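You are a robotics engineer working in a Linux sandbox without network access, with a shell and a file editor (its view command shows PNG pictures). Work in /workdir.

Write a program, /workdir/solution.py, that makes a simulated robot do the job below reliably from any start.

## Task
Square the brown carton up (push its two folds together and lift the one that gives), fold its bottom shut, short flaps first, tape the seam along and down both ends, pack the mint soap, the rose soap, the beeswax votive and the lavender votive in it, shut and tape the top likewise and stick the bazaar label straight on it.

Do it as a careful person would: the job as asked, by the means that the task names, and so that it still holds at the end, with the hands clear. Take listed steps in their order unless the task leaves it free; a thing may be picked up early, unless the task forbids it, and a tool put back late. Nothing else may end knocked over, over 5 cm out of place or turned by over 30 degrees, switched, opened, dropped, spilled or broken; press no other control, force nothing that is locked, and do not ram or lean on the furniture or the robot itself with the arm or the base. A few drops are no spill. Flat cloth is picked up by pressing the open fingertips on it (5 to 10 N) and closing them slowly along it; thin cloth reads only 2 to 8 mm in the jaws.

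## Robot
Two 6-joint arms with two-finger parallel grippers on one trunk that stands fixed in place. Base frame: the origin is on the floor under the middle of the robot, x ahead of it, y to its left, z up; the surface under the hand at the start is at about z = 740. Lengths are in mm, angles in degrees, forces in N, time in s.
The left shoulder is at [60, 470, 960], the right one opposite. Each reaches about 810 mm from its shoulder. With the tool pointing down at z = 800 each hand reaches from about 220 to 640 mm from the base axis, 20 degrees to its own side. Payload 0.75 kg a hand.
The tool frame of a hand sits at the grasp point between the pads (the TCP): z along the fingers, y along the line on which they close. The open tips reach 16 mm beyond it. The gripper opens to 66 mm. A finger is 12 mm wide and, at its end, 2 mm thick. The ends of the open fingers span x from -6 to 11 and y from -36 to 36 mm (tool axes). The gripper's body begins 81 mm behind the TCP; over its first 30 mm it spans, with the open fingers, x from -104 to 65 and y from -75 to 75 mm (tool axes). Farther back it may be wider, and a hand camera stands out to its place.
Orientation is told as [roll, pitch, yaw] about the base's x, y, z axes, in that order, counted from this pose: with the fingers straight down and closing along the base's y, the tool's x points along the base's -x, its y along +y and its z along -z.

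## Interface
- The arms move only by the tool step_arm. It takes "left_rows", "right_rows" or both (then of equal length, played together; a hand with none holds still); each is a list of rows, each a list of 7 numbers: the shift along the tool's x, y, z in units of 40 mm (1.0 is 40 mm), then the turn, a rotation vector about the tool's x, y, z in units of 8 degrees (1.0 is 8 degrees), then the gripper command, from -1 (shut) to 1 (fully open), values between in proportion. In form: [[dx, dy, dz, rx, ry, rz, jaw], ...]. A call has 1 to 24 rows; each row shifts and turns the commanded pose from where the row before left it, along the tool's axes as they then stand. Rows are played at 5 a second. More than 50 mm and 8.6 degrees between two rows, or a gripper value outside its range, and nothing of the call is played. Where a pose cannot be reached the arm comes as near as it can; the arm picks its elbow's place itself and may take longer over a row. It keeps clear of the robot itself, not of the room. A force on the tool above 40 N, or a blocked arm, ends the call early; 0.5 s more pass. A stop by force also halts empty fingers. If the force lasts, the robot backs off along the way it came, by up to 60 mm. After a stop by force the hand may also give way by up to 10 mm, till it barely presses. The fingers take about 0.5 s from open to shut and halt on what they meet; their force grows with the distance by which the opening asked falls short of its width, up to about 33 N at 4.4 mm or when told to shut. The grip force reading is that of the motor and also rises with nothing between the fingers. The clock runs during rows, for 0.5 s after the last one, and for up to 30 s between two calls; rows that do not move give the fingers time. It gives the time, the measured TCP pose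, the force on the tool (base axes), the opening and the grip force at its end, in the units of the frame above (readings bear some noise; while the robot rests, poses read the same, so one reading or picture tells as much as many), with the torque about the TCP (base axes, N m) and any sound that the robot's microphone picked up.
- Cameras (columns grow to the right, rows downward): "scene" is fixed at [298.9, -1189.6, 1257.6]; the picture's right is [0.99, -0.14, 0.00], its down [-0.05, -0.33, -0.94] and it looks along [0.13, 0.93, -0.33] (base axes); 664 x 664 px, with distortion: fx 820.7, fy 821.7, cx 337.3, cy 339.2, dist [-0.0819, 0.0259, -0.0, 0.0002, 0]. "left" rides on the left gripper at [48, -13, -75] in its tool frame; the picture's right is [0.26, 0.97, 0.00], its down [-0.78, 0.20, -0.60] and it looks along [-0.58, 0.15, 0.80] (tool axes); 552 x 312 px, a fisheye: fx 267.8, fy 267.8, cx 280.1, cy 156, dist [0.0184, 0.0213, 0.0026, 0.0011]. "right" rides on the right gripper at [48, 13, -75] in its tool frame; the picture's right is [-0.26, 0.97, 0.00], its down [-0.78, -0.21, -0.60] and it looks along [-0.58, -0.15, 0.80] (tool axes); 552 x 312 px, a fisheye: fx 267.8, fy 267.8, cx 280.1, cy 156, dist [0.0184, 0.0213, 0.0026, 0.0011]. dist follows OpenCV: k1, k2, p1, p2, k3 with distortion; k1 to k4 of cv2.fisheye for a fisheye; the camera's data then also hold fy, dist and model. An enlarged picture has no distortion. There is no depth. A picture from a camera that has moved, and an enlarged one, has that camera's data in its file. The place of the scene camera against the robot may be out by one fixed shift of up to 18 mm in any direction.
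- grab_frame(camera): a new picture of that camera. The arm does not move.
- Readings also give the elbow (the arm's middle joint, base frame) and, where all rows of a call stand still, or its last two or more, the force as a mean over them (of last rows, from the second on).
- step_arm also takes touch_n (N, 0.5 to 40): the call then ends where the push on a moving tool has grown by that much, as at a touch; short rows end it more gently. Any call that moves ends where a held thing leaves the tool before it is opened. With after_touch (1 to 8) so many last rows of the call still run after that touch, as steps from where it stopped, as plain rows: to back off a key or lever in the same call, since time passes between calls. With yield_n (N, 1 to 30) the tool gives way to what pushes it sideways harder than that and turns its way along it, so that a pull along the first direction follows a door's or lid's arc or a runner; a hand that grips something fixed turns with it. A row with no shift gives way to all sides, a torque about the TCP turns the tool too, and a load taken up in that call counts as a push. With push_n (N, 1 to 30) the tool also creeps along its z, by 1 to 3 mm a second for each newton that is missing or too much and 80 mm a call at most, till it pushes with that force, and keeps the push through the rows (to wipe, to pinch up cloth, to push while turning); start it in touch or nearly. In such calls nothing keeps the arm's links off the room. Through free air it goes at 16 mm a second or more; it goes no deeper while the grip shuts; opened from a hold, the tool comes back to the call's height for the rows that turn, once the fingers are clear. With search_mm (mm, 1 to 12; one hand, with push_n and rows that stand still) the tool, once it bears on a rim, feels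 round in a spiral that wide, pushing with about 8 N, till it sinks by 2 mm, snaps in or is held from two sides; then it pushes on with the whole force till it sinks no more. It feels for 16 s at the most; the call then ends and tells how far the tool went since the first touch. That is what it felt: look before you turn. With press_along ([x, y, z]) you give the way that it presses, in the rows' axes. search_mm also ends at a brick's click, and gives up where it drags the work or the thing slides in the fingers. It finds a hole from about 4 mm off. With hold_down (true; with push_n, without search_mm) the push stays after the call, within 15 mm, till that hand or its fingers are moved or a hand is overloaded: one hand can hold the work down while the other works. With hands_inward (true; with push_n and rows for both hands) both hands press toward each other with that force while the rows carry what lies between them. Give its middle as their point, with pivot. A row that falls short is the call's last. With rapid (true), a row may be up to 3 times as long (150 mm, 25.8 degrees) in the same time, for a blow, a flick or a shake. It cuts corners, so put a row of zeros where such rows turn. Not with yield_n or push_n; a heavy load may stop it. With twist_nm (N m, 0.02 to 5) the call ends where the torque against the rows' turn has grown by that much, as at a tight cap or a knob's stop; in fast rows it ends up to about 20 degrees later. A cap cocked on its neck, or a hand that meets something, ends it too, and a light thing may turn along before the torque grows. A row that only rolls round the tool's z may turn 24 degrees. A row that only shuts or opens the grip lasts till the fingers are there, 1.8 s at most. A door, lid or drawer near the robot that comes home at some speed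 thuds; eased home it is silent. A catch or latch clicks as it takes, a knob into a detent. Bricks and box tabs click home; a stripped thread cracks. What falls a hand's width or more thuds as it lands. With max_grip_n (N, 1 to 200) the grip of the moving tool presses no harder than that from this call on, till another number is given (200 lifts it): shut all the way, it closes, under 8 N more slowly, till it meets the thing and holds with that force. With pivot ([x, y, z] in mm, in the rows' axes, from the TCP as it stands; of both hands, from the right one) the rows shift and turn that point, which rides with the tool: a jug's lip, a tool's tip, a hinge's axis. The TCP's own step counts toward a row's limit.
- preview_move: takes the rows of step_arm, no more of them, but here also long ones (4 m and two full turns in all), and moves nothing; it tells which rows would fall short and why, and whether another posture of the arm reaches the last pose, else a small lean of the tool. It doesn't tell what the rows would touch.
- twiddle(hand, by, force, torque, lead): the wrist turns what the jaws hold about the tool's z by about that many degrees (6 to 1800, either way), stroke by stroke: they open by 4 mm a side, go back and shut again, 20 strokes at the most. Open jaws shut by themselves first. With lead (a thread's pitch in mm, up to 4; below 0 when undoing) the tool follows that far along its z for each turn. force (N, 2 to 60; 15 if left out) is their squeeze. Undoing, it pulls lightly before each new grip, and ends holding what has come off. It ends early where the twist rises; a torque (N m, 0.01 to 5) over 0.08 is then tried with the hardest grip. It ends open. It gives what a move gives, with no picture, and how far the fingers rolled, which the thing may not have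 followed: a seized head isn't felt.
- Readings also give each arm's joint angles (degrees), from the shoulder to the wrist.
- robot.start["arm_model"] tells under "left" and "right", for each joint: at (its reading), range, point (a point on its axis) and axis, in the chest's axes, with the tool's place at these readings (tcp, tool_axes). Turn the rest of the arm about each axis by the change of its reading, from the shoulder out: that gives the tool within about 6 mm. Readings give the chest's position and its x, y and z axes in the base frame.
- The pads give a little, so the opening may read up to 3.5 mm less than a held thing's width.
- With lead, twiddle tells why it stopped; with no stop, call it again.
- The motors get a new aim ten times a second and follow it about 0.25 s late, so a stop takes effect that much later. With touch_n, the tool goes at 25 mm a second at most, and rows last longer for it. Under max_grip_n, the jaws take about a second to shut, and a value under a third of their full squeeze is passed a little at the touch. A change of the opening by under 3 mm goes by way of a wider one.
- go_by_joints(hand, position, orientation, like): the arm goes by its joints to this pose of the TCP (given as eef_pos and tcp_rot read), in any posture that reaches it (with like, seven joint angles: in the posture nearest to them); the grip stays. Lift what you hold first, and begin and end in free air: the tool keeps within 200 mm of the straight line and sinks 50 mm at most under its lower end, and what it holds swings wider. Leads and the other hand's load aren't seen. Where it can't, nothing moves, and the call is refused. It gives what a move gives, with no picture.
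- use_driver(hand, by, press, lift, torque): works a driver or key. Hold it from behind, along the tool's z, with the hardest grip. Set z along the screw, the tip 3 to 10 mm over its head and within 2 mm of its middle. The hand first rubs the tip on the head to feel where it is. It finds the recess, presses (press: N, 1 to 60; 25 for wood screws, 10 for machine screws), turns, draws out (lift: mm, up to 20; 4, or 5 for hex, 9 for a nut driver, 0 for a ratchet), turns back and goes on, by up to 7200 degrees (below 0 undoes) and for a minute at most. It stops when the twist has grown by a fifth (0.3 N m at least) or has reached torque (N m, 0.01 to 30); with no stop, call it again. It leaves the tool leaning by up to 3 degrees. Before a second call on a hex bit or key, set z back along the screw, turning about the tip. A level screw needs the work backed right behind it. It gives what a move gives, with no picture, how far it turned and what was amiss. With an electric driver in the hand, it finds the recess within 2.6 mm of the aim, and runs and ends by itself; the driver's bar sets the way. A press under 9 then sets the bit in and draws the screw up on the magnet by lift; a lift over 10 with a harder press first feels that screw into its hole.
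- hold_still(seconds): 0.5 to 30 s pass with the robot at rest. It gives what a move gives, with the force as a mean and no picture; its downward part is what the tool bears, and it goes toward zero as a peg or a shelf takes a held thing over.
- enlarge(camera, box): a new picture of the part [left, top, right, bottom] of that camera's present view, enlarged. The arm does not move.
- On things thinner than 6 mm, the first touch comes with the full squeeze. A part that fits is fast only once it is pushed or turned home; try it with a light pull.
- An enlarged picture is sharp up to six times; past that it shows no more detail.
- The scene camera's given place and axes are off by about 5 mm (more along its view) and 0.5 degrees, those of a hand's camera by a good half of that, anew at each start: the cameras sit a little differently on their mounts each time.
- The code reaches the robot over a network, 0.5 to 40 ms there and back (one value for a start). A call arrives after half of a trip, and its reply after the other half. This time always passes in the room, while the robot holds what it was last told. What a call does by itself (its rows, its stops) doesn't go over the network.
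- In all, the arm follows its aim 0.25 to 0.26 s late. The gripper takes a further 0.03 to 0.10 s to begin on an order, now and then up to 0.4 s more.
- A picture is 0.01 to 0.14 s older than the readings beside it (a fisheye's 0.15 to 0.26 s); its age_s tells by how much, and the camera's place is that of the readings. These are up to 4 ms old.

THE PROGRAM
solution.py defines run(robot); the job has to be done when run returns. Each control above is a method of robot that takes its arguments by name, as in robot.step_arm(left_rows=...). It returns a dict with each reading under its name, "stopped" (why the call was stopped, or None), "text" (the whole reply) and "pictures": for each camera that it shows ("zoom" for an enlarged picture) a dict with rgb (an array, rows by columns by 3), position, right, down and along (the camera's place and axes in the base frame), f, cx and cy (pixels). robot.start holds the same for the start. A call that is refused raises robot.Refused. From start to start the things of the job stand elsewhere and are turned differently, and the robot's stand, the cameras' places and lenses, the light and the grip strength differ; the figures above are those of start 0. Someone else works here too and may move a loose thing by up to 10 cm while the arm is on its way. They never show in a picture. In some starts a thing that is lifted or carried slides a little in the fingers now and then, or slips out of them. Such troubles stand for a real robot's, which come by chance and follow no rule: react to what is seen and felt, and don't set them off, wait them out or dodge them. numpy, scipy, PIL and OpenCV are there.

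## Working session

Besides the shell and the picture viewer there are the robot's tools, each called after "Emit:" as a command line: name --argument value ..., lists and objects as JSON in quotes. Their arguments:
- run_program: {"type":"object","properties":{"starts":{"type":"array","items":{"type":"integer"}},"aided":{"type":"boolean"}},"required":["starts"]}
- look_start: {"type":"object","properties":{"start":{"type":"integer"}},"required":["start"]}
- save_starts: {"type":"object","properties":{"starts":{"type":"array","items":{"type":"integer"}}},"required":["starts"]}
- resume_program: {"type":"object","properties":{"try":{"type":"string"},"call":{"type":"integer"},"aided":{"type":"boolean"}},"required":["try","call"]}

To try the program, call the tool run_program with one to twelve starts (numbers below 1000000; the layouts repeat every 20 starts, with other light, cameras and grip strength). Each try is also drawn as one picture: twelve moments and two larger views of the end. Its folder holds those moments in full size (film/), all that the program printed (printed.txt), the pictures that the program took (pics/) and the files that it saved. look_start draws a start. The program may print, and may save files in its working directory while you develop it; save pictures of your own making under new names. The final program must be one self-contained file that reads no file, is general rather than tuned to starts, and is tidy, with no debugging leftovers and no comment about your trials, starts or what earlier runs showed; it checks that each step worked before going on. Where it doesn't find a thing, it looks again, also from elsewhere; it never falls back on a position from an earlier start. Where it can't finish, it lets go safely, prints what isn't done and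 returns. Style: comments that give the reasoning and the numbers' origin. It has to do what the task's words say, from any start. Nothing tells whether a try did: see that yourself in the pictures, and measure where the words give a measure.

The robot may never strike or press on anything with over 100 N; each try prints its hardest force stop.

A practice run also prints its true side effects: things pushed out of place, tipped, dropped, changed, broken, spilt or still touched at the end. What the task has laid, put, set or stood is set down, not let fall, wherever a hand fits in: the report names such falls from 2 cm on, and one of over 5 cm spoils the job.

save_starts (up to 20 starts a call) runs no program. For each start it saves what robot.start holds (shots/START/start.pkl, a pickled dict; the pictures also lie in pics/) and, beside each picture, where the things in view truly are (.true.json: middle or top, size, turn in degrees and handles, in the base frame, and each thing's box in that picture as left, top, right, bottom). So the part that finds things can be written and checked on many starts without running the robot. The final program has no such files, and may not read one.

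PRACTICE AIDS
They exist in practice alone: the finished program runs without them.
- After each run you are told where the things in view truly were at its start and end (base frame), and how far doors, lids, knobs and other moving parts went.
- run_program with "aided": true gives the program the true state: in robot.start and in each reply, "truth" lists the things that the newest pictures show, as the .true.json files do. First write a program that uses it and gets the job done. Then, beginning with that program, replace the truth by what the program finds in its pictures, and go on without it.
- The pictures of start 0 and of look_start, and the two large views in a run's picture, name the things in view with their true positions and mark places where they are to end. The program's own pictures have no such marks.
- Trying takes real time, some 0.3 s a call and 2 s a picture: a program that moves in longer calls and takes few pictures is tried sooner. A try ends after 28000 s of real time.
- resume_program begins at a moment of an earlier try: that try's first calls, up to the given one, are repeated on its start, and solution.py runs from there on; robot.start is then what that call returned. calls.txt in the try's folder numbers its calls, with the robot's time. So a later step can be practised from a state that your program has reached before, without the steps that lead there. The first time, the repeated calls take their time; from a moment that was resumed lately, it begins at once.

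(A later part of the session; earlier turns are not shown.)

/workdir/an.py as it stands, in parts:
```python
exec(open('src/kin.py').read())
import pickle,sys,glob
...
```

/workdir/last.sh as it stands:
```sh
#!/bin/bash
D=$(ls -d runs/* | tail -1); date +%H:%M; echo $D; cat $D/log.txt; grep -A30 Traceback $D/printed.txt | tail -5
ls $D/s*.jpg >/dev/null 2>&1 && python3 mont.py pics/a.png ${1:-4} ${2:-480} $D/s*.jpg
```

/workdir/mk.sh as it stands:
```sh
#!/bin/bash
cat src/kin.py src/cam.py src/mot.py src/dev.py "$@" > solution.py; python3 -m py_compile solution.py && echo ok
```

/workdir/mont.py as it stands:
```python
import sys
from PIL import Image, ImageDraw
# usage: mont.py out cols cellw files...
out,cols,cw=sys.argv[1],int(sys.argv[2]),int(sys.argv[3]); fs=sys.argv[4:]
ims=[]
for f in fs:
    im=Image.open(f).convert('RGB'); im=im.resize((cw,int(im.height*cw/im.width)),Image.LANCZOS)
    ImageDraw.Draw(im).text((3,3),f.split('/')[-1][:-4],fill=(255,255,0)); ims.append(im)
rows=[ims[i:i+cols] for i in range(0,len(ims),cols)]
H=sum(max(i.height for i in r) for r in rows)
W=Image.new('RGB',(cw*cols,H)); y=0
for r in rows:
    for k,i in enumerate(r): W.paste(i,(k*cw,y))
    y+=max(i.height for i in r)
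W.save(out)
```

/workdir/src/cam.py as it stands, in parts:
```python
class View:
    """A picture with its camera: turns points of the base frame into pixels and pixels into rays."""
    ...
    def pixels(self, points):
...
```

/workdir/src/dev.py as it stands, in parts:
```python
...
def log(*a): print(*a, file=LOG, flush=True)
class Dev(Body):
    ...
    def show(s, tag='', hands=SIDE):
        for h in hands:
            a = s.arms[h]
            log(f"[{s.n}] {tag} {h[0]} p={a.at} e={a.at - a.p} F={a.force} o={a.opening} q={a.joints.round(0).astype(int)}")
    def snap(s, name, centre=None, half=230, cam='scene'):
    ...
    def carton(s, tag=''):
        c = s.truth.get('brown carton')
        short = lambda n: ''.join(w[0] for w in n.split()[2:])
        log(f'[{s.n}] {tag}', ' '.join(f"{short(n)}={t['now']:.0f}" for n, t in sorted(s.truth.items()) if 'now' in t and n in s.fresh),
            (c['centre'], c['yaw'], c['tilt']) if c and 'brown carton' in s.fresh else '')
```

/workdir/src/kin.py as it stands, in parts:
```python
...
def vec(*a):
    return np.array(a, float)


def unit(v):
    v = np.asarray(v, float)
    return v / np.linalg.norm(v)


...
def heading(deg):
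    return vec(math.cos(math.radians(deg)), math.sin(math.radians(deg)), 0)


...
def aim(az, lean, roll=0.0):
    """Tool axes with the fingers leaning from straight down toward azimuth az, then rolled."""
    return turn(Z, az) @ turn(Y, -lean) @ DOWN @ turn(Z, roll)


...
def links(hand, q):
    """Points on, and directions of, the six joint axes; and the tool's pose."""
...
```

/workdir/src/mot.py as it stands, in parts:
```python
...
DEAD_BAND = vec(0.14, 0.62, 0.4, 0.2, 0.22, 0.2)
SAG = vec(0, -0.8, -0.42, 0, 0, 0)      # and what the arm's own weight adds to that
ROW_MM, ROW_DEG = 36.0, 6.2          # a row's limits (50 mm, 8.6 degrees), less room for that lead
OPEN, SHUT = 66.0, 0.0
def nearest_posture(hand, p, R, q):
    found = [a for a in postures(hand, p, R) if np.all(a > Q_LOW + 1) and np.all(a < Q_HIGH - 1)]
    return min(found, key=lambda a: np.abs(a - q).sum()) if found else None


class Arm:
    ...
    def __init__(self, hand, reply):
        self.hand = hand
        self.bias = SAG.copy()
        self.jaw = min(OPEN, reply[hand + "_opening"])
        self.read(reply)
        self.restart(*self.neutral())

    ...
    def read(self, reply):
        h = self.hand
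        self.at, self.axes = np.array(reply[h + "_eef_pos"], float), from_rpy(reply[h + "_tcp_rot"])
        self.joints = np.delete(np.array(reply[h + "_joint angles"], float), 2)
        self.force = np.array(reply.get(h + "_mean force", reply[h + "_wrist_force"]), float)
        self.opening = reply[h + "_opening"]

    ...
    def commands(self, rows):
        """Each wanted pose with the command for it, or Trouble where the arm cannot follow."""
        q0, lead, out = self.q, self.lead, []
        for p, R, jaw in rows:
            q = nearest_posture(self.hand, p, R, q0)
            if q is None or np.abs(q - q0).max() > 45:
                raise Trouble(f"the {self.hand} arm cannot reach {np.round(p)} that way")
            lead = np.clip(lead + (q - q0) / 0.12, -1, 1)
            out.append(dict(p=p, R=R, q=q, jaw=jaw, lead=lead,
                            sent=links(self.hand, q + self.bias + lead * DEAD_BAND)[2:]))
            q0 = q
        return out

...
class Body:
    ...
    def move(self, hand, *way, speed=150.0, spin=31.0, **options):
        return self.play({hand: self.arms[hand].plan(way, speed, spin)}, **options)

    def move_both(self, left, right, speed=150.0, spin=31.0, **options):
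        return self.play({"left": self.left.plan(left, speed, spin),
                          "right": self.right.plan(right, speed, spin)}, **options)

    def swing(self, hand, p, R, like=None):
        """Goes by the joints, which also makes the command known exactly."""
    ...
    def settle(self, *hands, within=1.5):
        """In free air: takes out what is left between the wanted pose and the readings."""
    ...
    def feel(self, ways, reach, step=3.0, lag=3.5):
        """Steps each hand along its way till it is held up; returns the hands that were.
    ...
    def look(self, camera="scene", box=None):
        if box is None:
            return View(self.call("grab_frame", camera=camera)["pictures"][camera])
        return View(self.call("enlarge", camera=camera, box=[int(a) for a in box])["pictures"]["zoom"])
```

```bash
cd /workdir && python3 - <<'E'
import re
s=open('src/mot.py').read()
s=s.replace("ROW_MM, ROW_DEG =","STIFF = vec(65, 330, 280, 15, 50, 15)      # each joint's stiffness, N m a radian\nROW_MM, ROW_DEG =")
s=s.replace("""        self.bias = SAG.copy()
        self.jaw""","""        self.bias = SAG.copy()
        self.push = np.zeros(3)
        self.jaw""")
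s=s.replace("""            out.append(dict(p=p, R=R, q=q, jaw=jaw, lead=lead,
                            sent=links(self.hand, q + self.bias + lead * DEAD_BAND)[2:]))""","""            points, dirs = links(self.hand, q)[:2]
            load = np.degrees(np.cross(dirs, p - points) @ self.push / 1000 / STIFF)
            out.append(dict(p=p, R=R, q=q, jaw=jaw, lead=lead,
                            sent=links(self.hand, q + self.bias + lead * DEAD_BAND + load)[2:]))""")
open('src/mot.py','w').write(s)
s=open('src/dev.py').read()
s+='''    def stiff(s):
        for h,a in s.arms.items():
            pts,dirs=links(h,a.joints)[:2]
            tau=np.cross(dirs,a.at-pts)@np.array(s.r[h+'_wrist_force'])/1000+dirs@np.array(s.r[h+'_torque'])
            q=nearest_posture(h,*a.sent,a.joints); qm=nearest_posture(h,a.at,a.axes,a.joints)
            if q is not None and qm is not None: print('K',h,*tau.round(3),*(q-qm).round(3),file=KLOG,flush=True)
KLOG=open('k.txt','w')
'''
open('src/dev.py','w').write(s)
E
cat > exp.py <<'E'
def run(robot):
    b=Dev(robot); L,Rr=b.left,b.right
    az=-97.4; u=heading(az); w=vec(-u[1],u[0],0); F=vec(487,5,740)
    C=lambda a,bb,z: F+u*a+w*bb+Z*z
    RL=aim(az,35,-90); RR=aim(az+180,35,90)
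    tcp=lambda tip,R: tip-R[:,2]*16
    b.move_both([(None,None,0)],[(None,None,0)])
    b.swing('left',tcp(C(-18,0,70),RL),RL); b.swing('right',tcp(C(392,0,70),RR),RR)
    b.move_both([(tcp(C(-18,0,12),RL),)],[(tcp(C(392,0,12),RR),)]); b.settle('left','right')
    b.feel({'left':-Z,'right':-Z},30,step=2,lag=2)
    zl,zr=L.at[2],Rr.at[2]; log('table',zl,zr)
    at=lambda p,z: vec(p[0],p[1],z)
    for hl,hr in ((1.5,7),(1.5,9),(3,5)):
        L.push=Rr.push=np.zeros(3)
        b.move_both([(at(L.p,zl+hl+5),),(at(L.p,zl+hl),)],[(at(Rr.p,zr+hr+5),),(at(Rr.p,zr+hr),)],speed=40); b.settle('left','right',within=.8)
        b.show('hover')
        pl,pr=L.p.copy(),Rr.p.copy()
        b.move('left',(L.p+u*14,),speed=40)
        b.feel({'right':-u},60,step=4,lag=3)
        L.p=at(L.at,L.p[2]); Rr.p=at(Rr.at,Rr.p[2])
        def push(f,dz=0):
            d=unit(Rr.p+Z*dz-L.p); L.push=d*f; Rr.push=-d*f
            b.move_both([(L.p,),(L.p,)],[(Rr.p+Z*dz,),(Rr.p+Z*dz,)],speed=30); b.show((f,dz)); b.stiff(); b.look('right'); b.carton()
        push(6); b.snap('r',C(370,0,10),45); push(6,25); push(11); push(16); b.snap('r',C(370,0,30),60); push(19); push(19,15)
        b.snap('t',C(185,0,40),260)
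        push(6,-40)
        L.push=Rr.push=np.zeros(3)
        b.move_both([(pl,)],[(pr,)],speed=50)
E
./mk.sh exp.py
```

```text
ok
```

Emit:
run_program --starts '[0]' --aided true

```text
start 0: the program ran to its end; ended at 88 s after 120 calls; force stops 1, the hardest at 40 N; side effects: none; picture: runs/013_start0/film.png
truly, at the start (base frame, mm): mint soap middle [352.0, 87.0, 753.0], turned 80.0 degrees; brown carton inside top [429.0, -99.0, 818.0], turned -97.0 degrees; rose soap middle [454.0, 107.0, 753.0], turned 168.0 degrees; beeswax votive middle [385.0, 200.0, 758.0], turned 64.0 degrees; lavender votive middle [567.0, 69.0, 758.0], turned 111.0 degrees; bazaar label middle [561.0, 187.0, 815.0], turned -75.0 degrees; brown carton back bottom flap middle [366.0, -242.0, 751.0], turned to 0.0 degrees (shut 90.0, open 0.0); brown carton front bottom flap middle [385.0, -93.0, 742.0], turned to 0.0 degrees (shut 90.0, open 0.0); brown carton left bottom flap middle [393.0, -59.0, 748.0], turned to 0.0 degrees (shut 90.0, open 0.0); brown carton right bottom flap middle [365.0, -277.0, 744.0], turned to -0.0 degrees (shut 90.0, open 0.0); brown carton back wall middle [454.0, -253.0, 751.0], turned to 178.0 degrees (shut 90.0, open 0.0); brown carton left wall middle [477.0, -70.0, 748.0], turned to 2.0 degrees (shut 90.0, open 0.0); brown carton right wall middle [449.0, -288.0, 744.0], turned to 2.0 degrees (shut 90.0, open 0.0); label feeder middle [586.0, 194.0, 777.0], turned -75.0 degrees; brown carton back top flap middle [542.0, -265.0, 751.0], turned to 0.0 degrees (shut 90.0, open 0.0); brown carton left top flap middle [562.0, -81.0, 748.0], turned to 0.0 degrees (shut 90.0, open 0.0)
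truly, at the end (base frame, mm): mint soap middle [352.0, 87.0, 753.0], turned 80.0 degrees; brown carton inside top [429.0, -99.0, 818.0], turned -97.0 degrees; rose soap middle [454.0, 107.0, 753.0], turned 168.0 degrees; beeswax votive middle [385.0, 200.0, 758.0], turned 64.0 degrees; lavender votive middle [567.0, 69.0, 758.0], turned 111.0 degrees; bazaar label middle [561.0, 188.0, 815.0], turned -75.0 degrees; brown carton right wall middle [449.0, -288.0, 744.0], turned to 2.0 degrees (shut 90.0, open 0.0); red tape gun middle [516.0, -468.0, 769.0], turned 22.0 degrees; brown carton left wall middle [477.0, -70.0, 748.0], turned to 2.0 degrees (shut 90.0, open 0.0); brown carton left top flap middle [562.0, -81.0, 748.0], turned to 0.0 degrees (shut 90.0, open 0.0); brown carton right top flap middle [533.0, -299.0, 744.0], turned to -0.0 degrees (shut 90.0, open 0.0); brown carton right bottom flap middle [365.0, -277.0, 744.0], turned to -0.0 degrees (shut 90.0, open 0.0); brown carton back wall middle [454.0, -253.0, 751.0], turned to 178.0 degrees (shut 90.0, open 0.0); brown carton left bottom flap middle [393.0, -59.0, 748.0], turned to 0.0 degrees (shut 90.0, open 0.0); brown carton front top flap middle [561.0, -116.0, 742.0], turned to 0.0 degrees (shut 90.0, open 0.0); brown carton back top flap middle [542.0, -265.0, 751.0], turned to 0.0 degrees (shut 90.0, open 0.0)
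truly, parts that move: brown carton back bottom flap turns from 90 (shut) to 0 (open) degrees: 0 at the start, 0 to 0 on the way, 0 at the end; brown carton front bottom flap turns from 90 (shut) to 0 (open) degrees: 0 at the start, 0 to 0 on the way, 0 at the end; brown carton left bottom flap turns from 90 (shut) to 0 (open) degrees: 0 at the start, 0 to 0 on the way, 0 at the end; brown carton right bottom flap turns from 90 (shut) to 0 (open) degrees: -0 at the start, -0 to -0 on the way, -0 at the end; brown carton back wall turns from 90 (shut) to 0 (open) degrees: 178 at the start, 178 to 178 on the way, 178 at the end; brown carton left wall turns from 90 (shut) to 0 (open) degrees: 2 at the start, 2 to 2 on the way, 2 at the end; brown carton right wall turns from 90 (shut) to 0 (open) degrees: 2 at the start, 2 to 2 on the way, 2 at the end; brown carton back top flap turns from 90 (shut) to 0 (open) degrees: 0 at the start, 0 to 0 on the way, 0 at the end
```

```bash
cd /workdir && ./last.sh 3 500
```

```text
18:02
runs/013_start0
  [4] STOP stopped in row 2 (left hand): the force on the tool passed its limit at 40  [497.6  28.4 799. ] [ 435.7 -394.6  766.9]
[6] feel left True [499.2  26.9 799.1] lag [2.5 4.1] F [-1.1  0.2  7.4]
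[6] feel right True [ 436.4 -394.   767.2] lag [2.3 4.3] F [-3.3 -0.4  4. ]
table 799.1 767.2
[10] hover l p=[496.7  28.3 799.5] e=[-0.9 -0.1 -1.1] F=[ 8.3 -6.9 -3.3] o=0.1 q=[36 55 60 40 52 11]
[10] hover r p=[ 436.2 -395.1  774.1] e=[ 0.5 -0.5 -0.1] F=[ 3.6 -1.7 -4.2] o=0.0 q=[ -6  30 117  52  45 -40]
[26] feel right False [ 441.6 -334.8  773.7] lag [ 1.1 -0.4  0.2  0.  -0.6  0.1 -1.2 -0.6 -0.   0.2  0.6  0.4 -0.3 -0.1 -0.1] F [-5.2 -2.4  5. ]
[27] (6, 0) l p=[482.7  -5.8 809.8] e=[-17.5 -22.8   9.2] F=[-11.9   9.6   1.9] o=0.1 q=[39 56 55 41 54 14]
[27] (6, 0) r p=[ 435.9 -318.3  774.3] e=[-5.7 16.5  0.1] F=[ 7.7  0.2 -6.6] o=0.0 q=[  6  30 117  59  42 -35]
[28]  bbf=0 btf=0 bw=178 ftf=0 lbf=0 ltf=0 lw=2 rbf=-0 rtf=-0 rw=2 
[30] (6, 25) l p=[483.1  -6.3 810.3] e=[-17.1 -23.3   9.7] F=[-10.7   8.3   1.6] o=0.1 q=[39 56 55 41 54 14]
[30] (6, 25) r p=[ 434.5 -316.4  801.5] e=[-7.1 18.4  2.3] F=[ 6.8  0.1 -6.1] o=0.0 q=[  6  26 117  56  45 -30]
[31]  bbf=0 btf=0 bw=178 ftf=0 lbf=0 ltf=0 lw=2 rbf=-0 rtf=-0 rw=2 
[32] (11, 0) l p=[461.1 -28.7 815.2] e=[-39.1 -45.7  14.6] F=[-3.6  3.2  1.7] o=0.1 q=[41 56 55 43 54 14]
[32] (11, 0) r p=[ 431.8 -303.9  804. ] e=[-9.8 30.9  4.8] F=[ 2.8  0.1 -5.3] o=0.0 q=[  7  26 117  57  45 -30]
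[33]  bbf=0 btf=0 bw=178 fbf=0 lbf=0 ltf=0 lw=2 rbf=-0 rtf=-0 rw=2 
[34] (16, 0) l p=[440.7 -49.  820.9] e=[-59.5 -66.   20.3] F=[-6.4  6.   1.8] o=0.1 q=[43 56 55 46 54 14]
[34] (16, 0) r p=[ 429.5 -290.1  808. ] e=[-12.1  44.7   8.8] F=[ 5.  -0.3 -5.3] o=0.0 q=[  9  26 117  59  46 -30]
[35]  bbf=0 btf=0 bw=178 fbf=0 lbf=0 ltf=0 lw=2 rbf=-0 rtf=-0 rw=2 
[37] (19, 0) l p=[428.9 -60.2 823.8] e=[-71.3 -77.2  23.2] F=[-5.4  5.5  1.3] o=0.1 q=[45 56 55 47 54 14]
[37] (19, 0) r p=[ 427.9 -282.1  810.1] e=[-13.7  52.7  10.9] F=[ 5.3  1.1 -6.4] o=0.0 q=[ 10  26 117  60  46 -30]
[38]  bbf=0 btf=0 bw=178 fbf=0 lbf=0 ltf=0 lw=2 rbf=-0 rtf=-0 rw=2 
[39] (19, 15) l p=[428.9 -60.6 824.7] e=[-71.3 -77.6  24.1] F=[-0.6  1.1  0.8] o=0.1 q=[45 56 54 48 53 14]
[39] (19, 15) r p=[ 428.2 -281.5  824.5] e=[-13.4  53.3  10.3] F=[ 0.8 -0.2 -7.1] o=0.0 q=[ 10  24 116  58  47 -27]
[40]  bbf=0 btf=0 bw=178 fbf=0 lbf=0 ltf=0 lw=2 rbf=-0 rtf=-0 rw=2 
[42] (6, -40) l p=[485.4  -4.7 810.6] e=[-14.8 -21.7  10. ] F=[ 0.5 -0.8  0.5] o=0.1 q=[38 56 55 42 53 13]
[42] (6, -40) r p=[ 436.5 -316.9  777. ] e=[-5.1 17.9  2.8] F=[-2.8 -1.4  3.7] o=0.0 q=[  6  30 116  59  42 -35]
[43]  bbf=0 btf=0 bw=178 ftf=0 lbf=0 ltf=0 lw=2 rbf=-0 rtf=-0 rw=2 
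[48] hover l p=[495.8  28.5 799.7] e=[-1.8  0.1 -0.9] F=[ 3.7 -2.1  1.3] o=0.1 q=[36 54 60 40 52 10]
[48] hover r p=[ 435.8 -395.9  775.7] e=[ 0.1 -1.3 -0.5] F=[ 0.4 -0.2 -5.7] o=0.0 q=[ -6  30 117  52  46 -40]
[64] feel right False [ 443.3 -334.9  777.4] lag [ 0.2  0.4  0.1 -0.1  0.7  0.8 -0.2  0.2  0.1  0.   0.3  0.1  0.2  0.1 -0.2] F [-5.5 -1.   3.4]
[65] (6, 0) l p=[468.3 -13.3 803.3] e=[-25.7 -27.1   2.7] F=[ 7.6 -6.5 -4.2] o=0.1 q=[40 56 57 42 52 13]
[65] (6, 0) r p=[ 441.1 -317.9  780.1] e=[-2.2 17.   3.9] F=[-4.3 -0.3  2.4] o=0.0 q=[  6  30 116  58  42 -34]
[66]  bbf=0 btf=0 bw=178 fbf=0 lbf=0 ltf=0 lw=2 rbf=-0 rtf=-0 rw=2 
[68] (6, 25) l p=[468.8 -13.  803.8] e=[-25.2 -26.8   3.2] F=[ 4.9 -4.6 -3.9] o=0.1 q=[40 56 57 42 52 13]
[68] (6, 25) r p=[ 441.3 -317.3  806.1] e=[-2.  17.6  4.9] F=[ 6.9  1.5 -6.7] o=0.0 q=[  6  26 116  55  45 -29]
[69]  bbf=0 btf=0 bw=178 fbf=0 lbf=0 ltf=0 lw=2 rbf=-0 rtf=-0 rw=2 
[70] (11, 0) l p=[448.4 -32.7 807.9] e=[-45.6 -46.5   7.3] F=[ 8.  -8.3 -4.6] o=0.1 q=[42 56 57 44 52 12]
[70] (11, 0) r p=[ 438.6 -303.1  809.2] e=[-4.7 31.8  8. ] F=[ 7.8  0.8 -6.8] o=0.0 q=[  7  26 116  57  45 -30]
[71]  bbf=0 btf=0 bw=178 fbf=0 lbf=0 ltf=0 lw=2 rbf=-0 rtf=-0 rw=2 
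[72] (16, 0) l p=[427.  -52.2 812.2] e=[-67.  -66.   11.6] F=[ 5.6 -6.1 -5.3] o=0.1 q=[45 56 57 47 52 13]
[72] (16, 0) r p=[ 435.3 -288.5  812.8] e=[-8.  46.4 11.6] F=[ 6.7  1.8 -6.3] o=0.0 q=[  9  26 116  58  46 -30]
[73]  bbf=0 btf=0 bw=178 fbf=0 lbf=0 ltf=0 lw=2 rbf=-0 rtf=-0 rw=2 
[75] (19, 0) l p=[415.6 -62.6 815.5] e=[-78.4 -76.4  14.9] F=[-0.8  0.4 -3.8] o=0.1 q=[46 56 57 48 52 13]
[75] (19, 0) r p=[ 432.3 -280.5  815.1] e=[-11.   54.4  13.9] F=[ 2.6  0.1 -4.1] o=0.0 q=[ 10  26 116  59  46 -29]
[76]  bbf=0 btf=0 bw=178 fbf=0 lbf=0 ltf=0 lw=2 rbf=-0 rtf=-0 rw=2 
[77] (19, 15) l p=[415.4 -63.7 817. ] e=[-78.6 -77.5  16.4] F=[ 1.5 -1.5 -4.9] o=0.1 q=[46 56 57 48 52 13]
[77] (19, 15) r p=[ 432.7 -279.4  829.7] e=[-10.6  55.5  13.5] F=[-0.2  0.6 -6.4] o=0.0 q=[ 10  24 116  58  48 -27]
[78]  bbf=0 btf=0 bw=178 fbf=0 lbf=0 ltf=0 lw=2 rbf=-0 rtf=-0 rw=2 
[80] (6, -40) l p=[471.4 -12.1 806.5] e=[-22.6 -25.9   5.9] F=[ 8.  -6.1 -3.7] o=0.1 q=[40 56 57 42 52 13]
[80] (6, -40) r p=[ 440.4 -317.4  780.3] e=[-2.9 17.5  4.1] F=[-4.9 -1.   5. ] o=0.0 q=[  6  30 116  58  43 -34]
[81]  bbf=0 btf=0 bw=178 fbf=0 lbf=0 ltf=0 lw=2 rbf=-0 rtf=-0 rw=2 
[86] hover l p=[496.   26.5 800.7] e=[-1.6 -1.9 -1.4] F=[-1.3  1.4  1.9] o=0.1 q=[36 54 60 40 52 11]
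[86] hover r p=[ 432.9 -394.4  770.8] e=[-2.8  0.2 -1.4] F=[ 2.3 -0.4  0.7] o=0.0 q=[ -6  30 118  52  45 -41]
[102] feel right False [ 442.7 -335.1  772.9] lag [ 0.6  1.2  0.4  0.  -0.3  0.6  0.4  0.2  0.3  0.3  0.5  0.6  0.3  0.4  0.1] F [-5.5 -1.8  4.2]
[103] (6, 0) l p=[469.3 -15.8 809.1] e=[-25.8 -28.5   7. ] F=[-11.4   8.6   2.6] o=0.1 q=[40 56 56 41 53 14]
[103] (6, 0) r p=[ 439.5 -317.9  775.6] e=[-3.2 17.2  3.4] F=[-0.8 -0.3  1.4] o=0.0 q=[  6  30 116  58  42 -35]
[104]  bbf=0 btf=0 bw=178 fbf=0 lbf=0 ltf=0 lw=2 rbf=-0 rtf=-0 rw=2 
[106] (6, 25) l p=[470.4 -16.4 810.3] e=[-24.7 -29.1   8.2] F=[-11.3   9.8   3.1] o=0.1 q=[40 56 56 41 53 13]
[106] (6, 25) r p=[ 437.2 -316.6  800.9] e=[-5.5 18.5  3.7] F=[ 6.6  1.5 -6.8] o=0.0 q=[  6  27 116  56  45 -31]
[107]  bbf=0 btf=0 bw=178 fbf=0 lbf=0 ltf=0 lw=2 rbf=-0 rtf=-0 rw=2 
[108] (11, 0) l p=[448.6 -37.1 813.9] e=[-46.5 -49.8  11.8] F=[-6.7  6.1  2.1] o=0.1 q=[43 56 56 43 53 14]
[108] (11, 0) r p=[ 434.2 -303.3  803.5] e=[-8.5 31.8  6.3] F=[ 3.7  0.8 -3.3] o=0.0 q=[  7  26 116  57  45 -30]
[109]  bbf=0 btf=0 bw=178 fbf=0 lbf=0 ltf=0 lw=2 rbf=-0 rtf=-0 rw=2 
[110] (16, 0) l p=[430.3 -56.8 821.3] e=[-64.8 -69.5  19.2] F=[-11.7  10.    3.7] o=0.1 q=[45 56 56 46 53 14]
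[110] (16, 0) r p=[ 430.8 -289.4  806.8] e=[-11.9  45.7   9.6] F=[ 3.3  1.2 -6.6] o=0.0 q=[  9  26 116  59  45 -30]
[111]  bbf=0 btf=0 bw=178 fbf=0 lbf=0 ltf=0 lw=2 rbf=-0 rtf=-0 rw=2 
[113] (19, 0) l p=[416.6 -69.1 824.8] e=[-78.5 -81.8  22.7] F=[-6.5  7.   2.1] o=0.1 q=[46 56 55 48 52 14]
[113] (19, 0) r p=[ 429.7 -280.6  810. ] e=[-13.   54.5  12.8] F=[ 6.6  0.2 -5.8] o=0.0 q=[ 10  26 116  60  46 -30]
[114]  bbf=0 btf=0 bw=178 fbf=0 lbf=0 ltf=0 lw=2 rbf=-0 rtf=-0 rw=2 
[115] (19, 15) l p=[417.5 -70.  826.1] e=[-77.6 -82.7  24. ] F=[-9.6 10.5  1.2] o=0.1 q=[46 56 55 48 52 14]
[115] (19, 15) r p=[ 429.1 -279.9  824. ] e=[-13.6  55.2  11.8] F=[ 0.4  1.4 -6.4] o=0.0 q=[ 10  24 116  59  47 -28]
[116]  bbf=0 btf=0 bw=178 fbf=0 lbf=0 ltf=0 lw=2 rbf=-0 rtf=-0 rw=2 
[118] (6, -40) l p=[473.4 -15.6 810.8] e=[-21.7 -28.3   8.7] F=[-7.4  6.9  1.8] o=0.1 q=[40 56 56 41 53 14]
[118] (6, -40) r p=[ 439.2 -316.8  776. ] e=[-3.5 18.3  3.8] F=[-1.1 -0.3  2.2] o=0.0 q=[  6  30 116  59  42 -35]
[119]  bbf=0 btf=0 bw=178 fbf=0 lbf=0 ltf=0 lw=2 rbf=-0 rtf=-0 rw=2 
```

```bash
cd /workdir && cat > lay.py <<'E'
import json,glob,pickle,numpy as np,cv2
exec(open('src/kin.py').read()); exec(open('src/cam.py').read())
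def truth(s):
    T={}
    for f in glob.glob(f'shots/{s}/pics/*.true.json'):
        d=json.load(open(f))
        for t in (d if isinstance(d,list) else d['things']): T[t['name']]=t
    return T
if __name__=='__main__':
  ims=[]
  for s in range(20):
    T=truth(s); st=pickle.load(open(f'shots/{s}/start.pkl','rb')); v=View(st['pictures']['scene'])
    k=0.36; W,H=int(1150*k),int(720*k)
    jj,ii=np.meshgrid(np.arange(W),np.arange(H)); P=np.stack([880-ii/k,400-jj/k,np.full(ii.shape,745.)],-1)
    px=v.pixels(P).astype(np.float32); im=cv2.remap(v.rgb[...,::-1],px[...,0],px[...,1],cv2.INTER_LINEAR).copy()
    to=lambda p:(int((400-p[1])*k),int((880-p[0])*k))
    def rect(c,yaw,a,b,col):
        u=heading(yaw);w=heading(yaw+90);c=np.array(c,float)
        cv2.polylines(im,[np.array([to(c+u*a/2*i+w*b/2*j) for i,j in((1,1),(1,-1),(-1,-1),(-1,1))])],True,col,1)
    for n,t in T.items():
        if 'size' in t and 'centre' in t and 'carton' not in n: rect(t['centre'],t['yaw'],*t['size'][:2],(0,0,255))
    t=T['brown carton inside']; u=heading(t['yaw']); 
    c=np.array(T['brown carton back wall']['centre'])-u*75; rect(c,t['yaw'],370,251,(255,0,0))
    cv2.putText(im,str(s),(3,18),0,.6,(0,255,255),2)
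    for x in(300,400,500,600): cv2.circle(im,to((x,0)),2,(0,0,0),-1);cv2.circle(im,to((x,-470)),2,(0,0,0),-1)
    ims.append(im)
  cv2.imwrite('pics/a.png',np.vstack([np.hstack(ims[i:i+4]) for i in range(0,20,4)]))
E
python3 lay.py
```

```text
(no output)
```

View /workdir/pics/a.png

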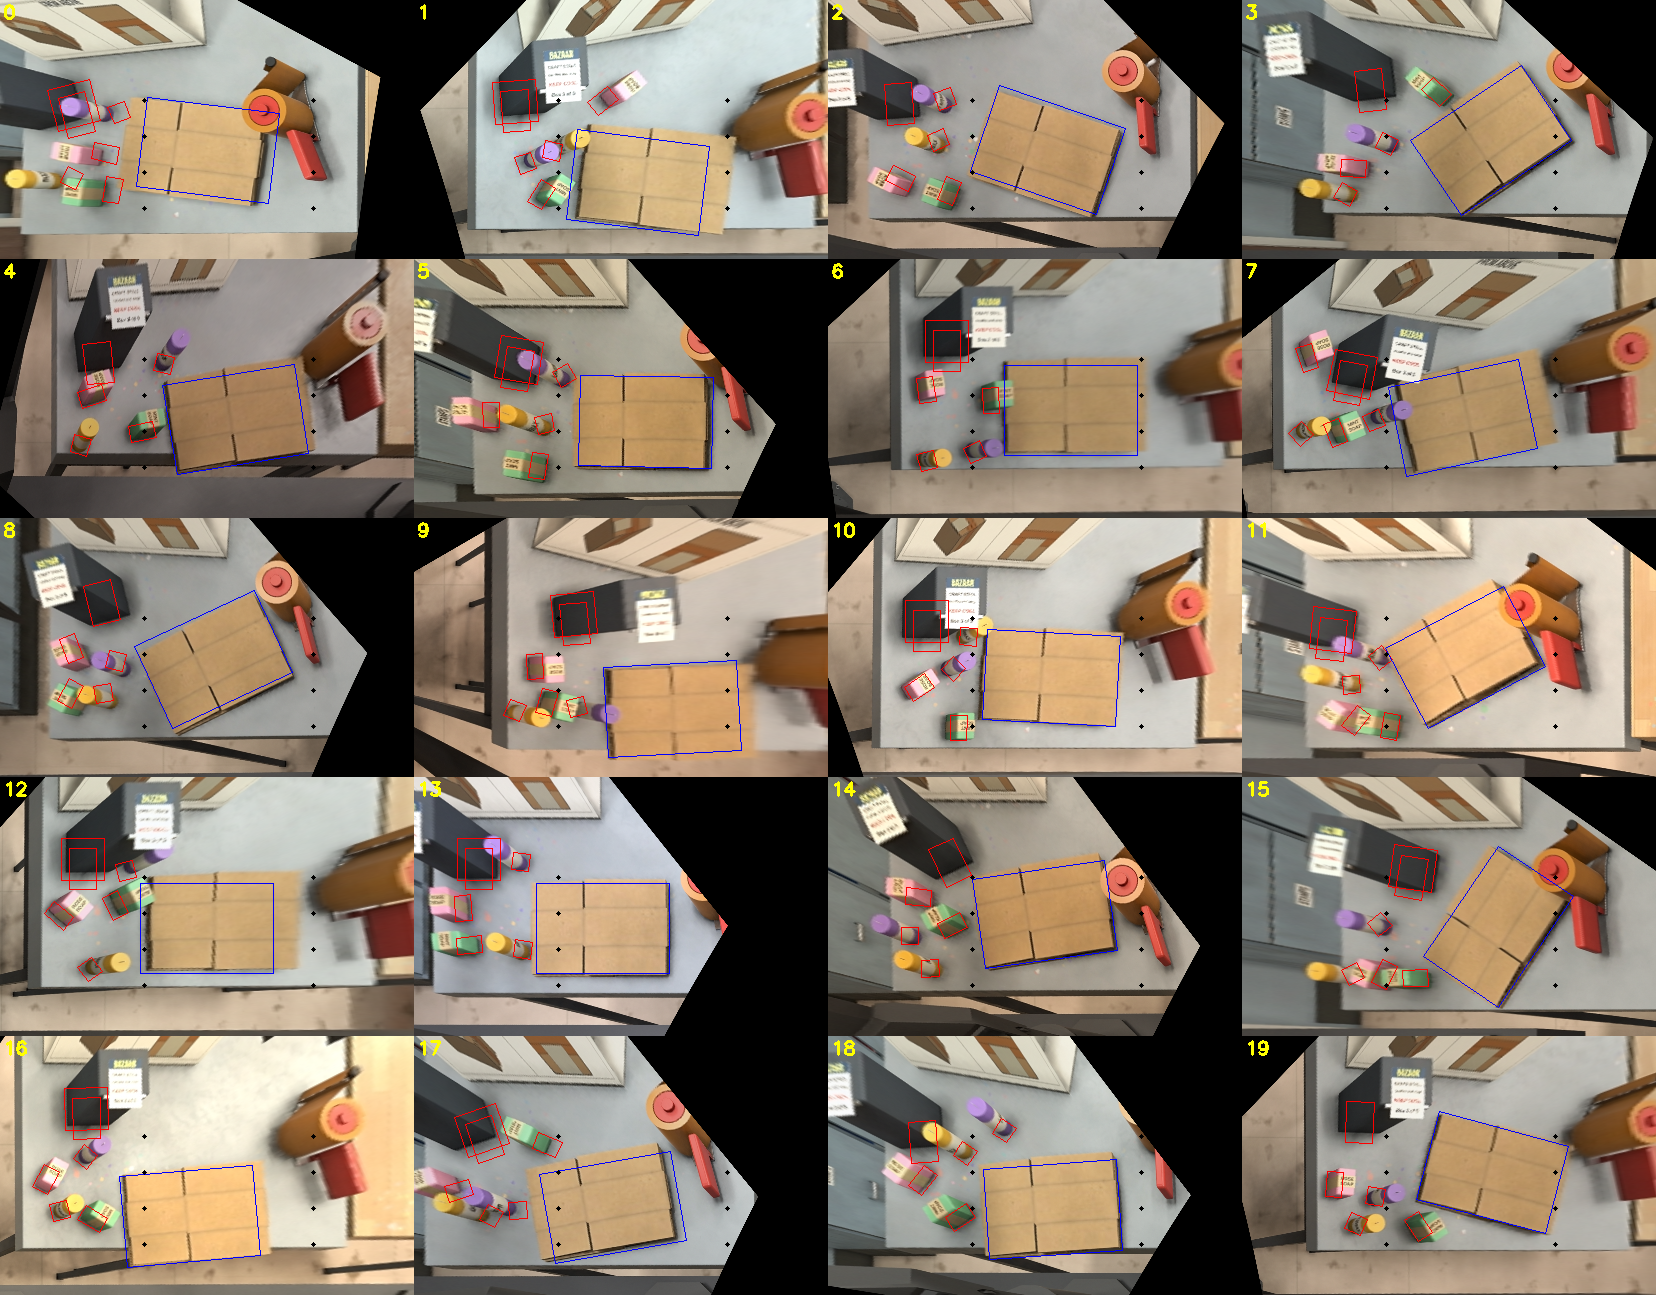

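```bash
cd /workdir && cat > exp.py <<'E'
def run(robot):
    b=Dev(robot); L,Rr=b.left,b.right
    az=b.truth['brown carton inside']['yaw']; u=heading(az); w=vec(-u[1],u[0],0)
    F=np.array(b.truth['brown carton back wall']['centre'])-u*260; F[2]=740
    C=lambda a,bb,z: F+u*a+w*bb+Z*z
    RL=aim(az,32,-90); RR=aim(az+180,32,90)
    tcp=lambda tip,R: tip-R[:,2]*16
    b.move_both([(None,None,0)],[(None,None,0)])
    b.swing('left',tcp(C(-18,0,70),RL),RL); b.swing('right',tcp(C(392,0,70),RR),RR)
    b.move_both([(tcp(C(-18,0,12),RL),)],[(tcp(C(392,0,12),RR),)]); b.settle('left','right')
    b.feel({'left':-Z,'right':-Z},30,step=2,lag=2)
    zl,zr=L.at[2],Rr.at[2]; log('table',zl,zr)
    at=lambda p,z: vec(p[0],p[1],z)
    for hl,hr in ((1.5,7),(1.5,9)):
        L.push=Rr.push=np.zeros(3)
        b.move_both([(at(L.p,zl+hl+5),),(at(L.p,zl+hl),)],[(at(Rr.p,zr+hr+5),),(at(Rr.p,zr+hr),)],speed=40); b.settle('left','right',within=.8)
        b.show('hover')
        pl,pr=L.p.copy(),Rr.p.copy()
        b.move('left',(L.p+u*14,),speed=40)
        if not b.feel({'right':-u},48,step=4,lag=3): return b.snap('t',C(185,0,40),260)
        L.p=at(L.at,L.p[2]); Rr.p=at(Rr.at,Rr.p[2])
        def push(f,dz=0):
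            d=unit(Rr.p+Z*dz-L.p); L.push=d*f; Rr.push=-d*f
            b.move_both([(L.p,),(L.p,)],[(Rr.p+Z*dz,),(Rr.p+Z*dz,)],speed=30); b.show((f,dz)); b.stiff(); b.look('right'); b.carton()
        push(5); b.snap('r',C(370,0,10),45); push(5,25); push(10); push(14); b.snap('r',C(370,0,30),60); push(14,15)
        b.snap('t',C(185,0,40),260)
        push(5,-40)
        L.push=Rr.push=np.zeros(3)
        b.move_both([(pl,)],[(pr,)],speed=50)
E
./mk.sh exp.py
```

```text
ok
```

Emit:
run_program --starts '[18]' --aided true

```text
start 18: the program ran to its end; ended at 45 s after 61 calls; force stops 0; side effects: bazaar carton back is still touched; picture: runs/014_start18/film.png
truly, at the start (base frame, mm): brown carton middle [393.0, -150.0, 742.0], turned -86.0 degrees; mint soap middle [375.0, 32.0, 753.0], turned 33.0 degrees; brown carton inside top [348.0, -153.0, 818.0], turned -86.0 degrees; rose soap middle [478.0, 136.0, 753.0], turned -128.0 degrees; beeswax votive middle [554.0, 19.0, 758.0], turned -124.0 degrees; lavender votive middle [617.0, -90.0, 758.0], turned 57.0 degrees; bazaar label middle [586.0, 134.0, 815.0], turned -86.0 degrees; brown carton left wall middle [390.0, -115.0, 748.0], turned to 2.0 degrees (shut 90.0, open 0.0); brown carton left bottom flap middle [306.0, -121.0, 748.0], turned to 0.0 degrees (shut 90.0, open 0.0); brown carton front bottom flap middle [304.0, -156.0, 742.0], turned to 0.0 degrees (shut 90.0, open 0.0); brown carton left top flap middle [475.0, -109.0, 748.0], turned to 0.0 degrees (shut 90.0, open 0.0); brown carton front top flap middle [481.0, -144.0, 742.0], turned to 0.0 degrees (shut 90.0, open 0.0); brown carton back wall middle [403.0, -300.0, 751.0], turned to 178.0 degrees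 (shut 90.0, open 0.0); brown carton back bottom flap middle [315.0, -306.0, 751.0], turned to 0.0 degrees (shut 90.0, open 0.0); brown carton back top flap middle [492.0, -293.0, 751.0], turned to 0.0 degrees (shut 90.0, open 0.0); brown carton right wall middle [406.0, -335.0, 744.0], turned to 2.0 degrees (shut 90.0, open 0.0)
truly, at the end (base frame, mm): brown carton middle [392.0, -124.0, 742.0], turned -86.0 degrees; mint soap middle [369.0, 58.0, 753.0], turned 43.0 degrees; brown carton inside top [348.0, -127.0, 818.0], turned -86.0 degrees; rose soap middle [478.0, 136.0, 753.0], turned -128.0 degrees; beeswax votive middle [554.0, 19.0, 758.0], turned -124.0 degrees; lavender votive middle [617.0, -90.0, 758.0], turned 57.0 degrees; bazaar label middle [586.0, 134.0, 815.0], turned -86.0 degrees; brown carton left wall middle [390.0, -89.0, 748.0], turned to 2.0 degrees (shut 90.0, open 0.0); brown carton right wall middle [405.0, -309.0, 744.0], turned to 2.0 degrees (shut 90.0, open 0.0); brown carton left top flap middle [474.0, -83.0, 748.0], turned to 0.0 degrees (shut 90.0, open 0.0); brown carton left bottom flap middle [305.0, -95.0, 748.0], turned to 0.0 degrees (shut 90.0, open 0.0); brown carton right bottom flap middle [320.0, -315.0, 744.0], turned to -0.0 degrees (shut 90.0, open 0.0); brown carton back wall middle [402.0, -274.0, 751.0], turned to 178.0 degrees (shut 90.0, open 0.0); brown carton right top flap middle [490.0, -303.0, 744.0], turned to -0.0 degrees (shut 90.0, open 0.0); brown carton front top flap middle [481.0, -118.0, 742.0], turned to 0.0 degrees (shut 90.0, open 0.0); brown carton front bottom flap middle [303.0, -130.0, 742.0], turned to 0.0 degrees (shut 90.0, open 0.0)
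truly, parts that move: brown carton left wall turns from 90 (shut) to 0 (open) degrees: 2 at the start, 2 to 2.1 on the way, 2 at the end; brown carton left bottom flap turns from 90 (shut) to 0 (open) degrees: 0 at the start, 0 to 0 on the way, 0 at the end; brown carton front bottom flap turns from 90 (shut) to 0 (open) degrees: 0 at the start, 0 to 0 on the way, 0 at the end; brown carton left top flap turns from 90 (shut) to 0 (open) degrees: 0 at the start, 0 to 0 on the way, 0 at the end; brown carton front top flap turns from 90 (shut) to 0 (open) degrees: 0 at the start, 0 to 0 on the way, 0 at the end; brown carton back wall turns from 90 (shut) to 0 (open) degrees: 178 at the start, 177.9 to 178 on the way, 178 at the end; brown carton back bottom flap turns from 90 (shut) to 0 (open) degrees: 0 at the start, 0 to 0 on the way, 0 at the end; brown carton back top flap turns from 90 (shut) to 0 (open) degrees: 0 at the start, 0 to 0 on the way, 0 at the end
```

```bash
cd /workdir && ./last.sh 3 500
```

```text
18:04
runs/014_start18
[12] feel left True [386.1 -17.4 774.2] lag [10.8] F [ 5.7 -7.1 25. ]
[12] feel right True [ 412.9 -439.3  759.6] lag [0.5 0.  0.3 2.1 4. ] F [-12.8   0.3  17.7]
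table 774.2 759.6
[16] hover l p=[381.  -12.  771.9] e=[-2.   2.2 -3.8] F=[ 0.2 -2.1  2.9] o=0.1 q=[50 46 83 37 31 25]
[16] hover r p=[ 412.8 -441.2  766.2] e=[ 0.  -1.1 -0.4] F=[ 7.  -2.8 -6.5] o=0.0 q=[-12  31 116  41  50 -48]
[27] feel right True [ 411.9 -404.7  767.5] lag [-1.   0.7  0.  -0.2  0.3  0.9  0.7  0.3  1.4  4.6] F [ 7.5 -3.4  1.4]
[28] (5, 0) l p=[380.7 -19.5 766.1] e=[-1.6  2.6 -9.6] F=[ 8.9 -6.8  2.1] o=0.1 q=[51 47 81 36 31 27]
[28] (5, 0) r p=[ 414.1 -402.3  770. ] e=[2.2 2.4 3.4] F=[-6.8 -3.4  3.1] o=0.0 q=[ -6  30 118  45  49 -45]
[29]  bbf=0 bw=178 fbf=0 lbf=0 ltf=0 lw=2 rbf=-0 rtf=-0 rw=2 ([392.0, -135.0, 742.0], -86.0, 0)
[31] (5, 25) l p=[380.6 -18.9 766.2] e=[-1.7  3.2 -9.5] F=[ 6.4 -3.3  3.6] o=0.1 q=[51 47 81 37 31 27]
[31] (5, 25) r p=[ 414.2 -400.4  794.3] e=[2.3 4.3 2.7] F=[ 7.7 -4.1 -6.9] o=0.0 q=[ -6  26 118  44  52 -42]
[32]  bbf=0 bw=178 fbf=0 lbf=0 ltf=0 lw=2 rbf=-0 rtf=-0 rw=2 ([392.0, -134.0, 750.0], -86.0, 4)
[33] (10, 0) l p=[380.6 -18.8 766.4] e=[-1.7  3.3 -9.3] F=[4.  5.4 4.5] o=0.1 q=[51 47 81 37 31 27]
[33] (10, 0) r p=[ 414.3 -400.3  795.7] e=[2.4 4.4 4.1] F=[  5.4 -12.5   0.5] o=0.0 q=[ -6  26 118  44  52 -42]
[34]  bbf=0 bw=178 fbf=0 lbf=0 ltf=0 lw=2 rbf=-0 rtf=-0 rw=2 ([392.0, -134.0, 750.0], -86.0, 4)
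[35] (14, 0) l p=[380.7 -18.7 766.4] e=[-1.6  3.4 -9.3] F=[5.8 9.5 4.8] o=0.1 q=[50 47 81 38 31 27]
[35] (14, 0) r p=[ 414.8 -400.4  797.5] e=[2.9 4.3 5.9] F=[  3.  -17.7  -3.6] o=0.0 q=[ -7  26 118  45  52 -42]
[36]  bbf=0 bw=178 fbf=0 lbf=0 ltf=0 lw=2 rbf=-0 rtf=-0 rw=2 ([392.0, -134.0, 751.0], -86.0, 5)
[38] (14, 15) l p=[380.8 -18.5 766.4] e=[-1.5  3.6 -9.3] F=[ 4.1 10.6  5.2] o=0.1 q=[50 47 81 38 31 27]
[38] (14, 15) r p=[ 416.2 -398.5  813.3] e=[4.3 6.2 6.7] F=[  2.8 -17.1  -3.9] o=0.0 q=[ -7  23 118  44  54 -41]
[39]  bbf=0 bw=178 fbf=0 lbf=0 ltf=0 lw=2 rbf=-0 rtf=-0 rw=2 ([393.0, -133.0, 755.0], -85.0, 7)
[41] (5, -40) l p=[380.3 -18.1 766.2] e=[-2.   4.  -9.5] F=[ 5.2 -1.6  1.7] o=0.1 q=[51 47 81 37 31 26]
[41] (5, -40) r p=[ 413.8 -401.   770.5] e=[1.9 3.7 3.9] F=[-5.3 -4.7  3.4] o=0.0 q=[ -6  30 118  46  48 -45]
[42]  bbf=0 bw=178 fbf=0 lbf=0 ltf=0 lw=2 rbf=-0 rtf=-0 rw=2 ([392.0, -133.0, 743.0], -86.0, 0)
[47] hover l p=[386.6 -11.7 774.1] e=[ 3.6  2.5 -1.6] F=[ 8.5 -9.5 -4.8] o=0.1 q=[50 46 82 37 31 26]
[47] hover r p=[ 412.9 -440.1  769. ] e=[0.1 0.  0.4] F=[-5.3  1.6  2.6] o=0.0 q=[-12  30 116  41  51 -47]
[60] feel right False [ 408.5 -392.1  767.6] lag [-0.3  0.2 -0.3 -0.3  0.6  0.4  0.5 -0.3  0.2  0.4  0.6 -0.2] F [ 7.5 -0.9 -6.2]
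```

Emit:
run_program --starts '[13]' --aided true

```text
start 13: the program ran to its end; ended at 27 s after 34 calls; force stops 0; side effects: bazaar carton back is still touched; picture: runs/015_start13/film.png
truly, at the start (base frame, mm): brown carton middle [460.0, -50.0, 742.0], turned -90.0 degrees; mint soap middle [413.0, 246.0, 753.0], turned -174.0 degrees; brown carton inside top [415.0, -50.0, 818.0], turned -90.0 degrees; rose soap middle [516.0, 263.0, 753.0], turned -86.0 degrees; beeswax votive middle [401.0, 97.0, 758.0], turned 82.0 degrees; lavender votive middle [643.0, 102.0, 758.0], turned 173.0 degrees; bazaar label middle [625.0, 220.0, 815.0], turned -90.0 degrees; brown carton front bottom flap middle [371.0, -50.0, 742.0], turned to 0.0 degrees (shut 90.0, open 0.0); brown carton left bottom flap middle [375.0, -15.0, 748.0], turned to 0.0 degrees (shut 90.0, open 0.0); brown carton back bottom flap middle [371.0, -200.0, 751.0], turned to 0.0 degrees (shut 90.0, open 0.0); brown carton left wall middle [460.0, -15.0, 748.0], turned to 2.0 degrees (shut 90.0, open 0.0); brown carton back wall middle [460.0, -200.0, 751.0], turned to 178.0 degrees (shut 90.0, open 0.0); brown carton right bottom flap middle [375.0, -235.0, 744.0], turned to -0.0 degrees (shut 90.0, open 0.0); label feeder middle [651.0, 220.0, 777.0], turned -90.0 degrees; brown carton right wall middle [460.0, -235.0, 744.0], turned to 2.0 degrees (shut 90.0, open 0.0); brown carton left top flap middle [545.0, -15.0, 748.0], turned to 0.0 degrees (shut 90.0, open 0.0)
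truly, at the end (base frame, mm): brown carton middle [461.0, -25.0, 742.0], turned -90.0 degrees; mint soap middle [413.0, 246.0, 753.0], turned -174.0 degrees; brown carton inside top [416.0, -25.0, 818.0], turned -90.0 degrees; rose soap middle [516.0, 263.0, 753.0], turned -86.0 degrees; beeswax votive middle [400.0, 104.0, 758.0], turned 82.0 degrees; lavender votive middle [643.0, 102.0, 758.0], turned 173.0 degrees; bazaar label middle [625.0, 220.0, 815.0], turned -90.0 degrees; brown carton left wall middle [461.0, 10.0, 748.0], turned to 2.0 degrees (shut 90.0, open 0.0); brown carton right wall middle [460.0, -210.0, 744.0], turned to 2.0 degrees (shut 90.0, open 0.0); brown carton left top flap middle [546.0, 10.0, 748.0], turned to 0.0 degrees (shut 90.0, open 0.0); brown carton left bottom flap middle [376.0, 10.0, 748.0], turned to 0.0 degrees (shut 90.0, open 0.0); brown carton back wall middle [460.0, -175.0, 751.0], turned to 178.0 degrees (shut 90.0, open 0.0); brown carton right bottom flap middle [375.0, -210.0, 744.0], turned to -0.0 degrees (shut 90.0, open 0.0); brown carton front top flap middle [550.0, -26.0, 742.0], turned to 0.0 degrees (shut 90.0, open 0.0); brown carton front bottom flap middle [372.0, -25.0, 742.0], turned to 0.0 degrees (shut 90.0, open 0.0); brown carton back top flap middle [549.0, -175.0, 751.0], turned to 0.0 degrees (shut 90.0, open 0.0)
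truly, parts that move: brown carton front bottom flap turns from 90 (shut) to 0 (open) degrees: 0 at the start, 0 to 0 on the way, 0 at the end; brown carton left bottom flap turns from 90 (shut) to 0 (open) degrees: 0 at the start, 0 to 0 on the way, 0 at the end; brown carton back bottom flap turns from 90 (shut) to 0 (open) degrees: 0 at the start, 0 to 0 on the way, 0 at the end; brown carton left wall turns from 90 (shut) to 0 (open) degrees: 2 at the start, 2 to 2 on the way, 2 at the end; brown carton back wall turns from 90 (shut) to 0 (open) degrees: 178 at the start, 178 to 178 on the way, 178 at the end; brown carton right bottom flap turns from 90 (shut) to 0 (open) degrees: -0 at the start, -0 to -0 on the way, -0 at the end; brown carton right wall turns from 90 (shut) to 0 (open) degrees: 2 at the start, 2 to 2 on the way, 2 at the end; brown carton left top flap turns from 90 (shut) to 0 (open) degrees: 0 at the start, 0 to 0 on the way, 0 at the end
```

```bash
cd /workdir && ./last.sh 3 500
```

```text
18:06
runs/015_start13
[16] feel left True [461.4  85.6 767.7] lag [4.3] F [-4.9  4.4  2.3]
[16] feel right True [ 461.5 -340.5  751.1] lag [-0.3  0.  -0.8 -0.4 -0.2  0.4 -0.2  1.7  3.5] F [-12.   -2.6  15.4]
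table 767.7 751.1
[20] hover l p=[459.6  86.9 770.4] e=[-0.4  0.4  1.2] F=[-5.3  3.9  2.3] o=0.1 q=[35 45 84 43 40  3]
[20] hover r p=[ 460.  -341.2  758.6] e=[ 0.  -0.7  0.5] F=[ 7.8 -0.6 -5.9] o=0.2 q=[  3  35 108  48  45 -34]
[33] feel right False [ 461.3 -294.4  760.5] lag [-0.6 -0.2 -0.2  1.  -0.6  1.3  1.3  1.2  1.3  1.5  2.3  1.9] F [-6.9 -3.   3.8]
```

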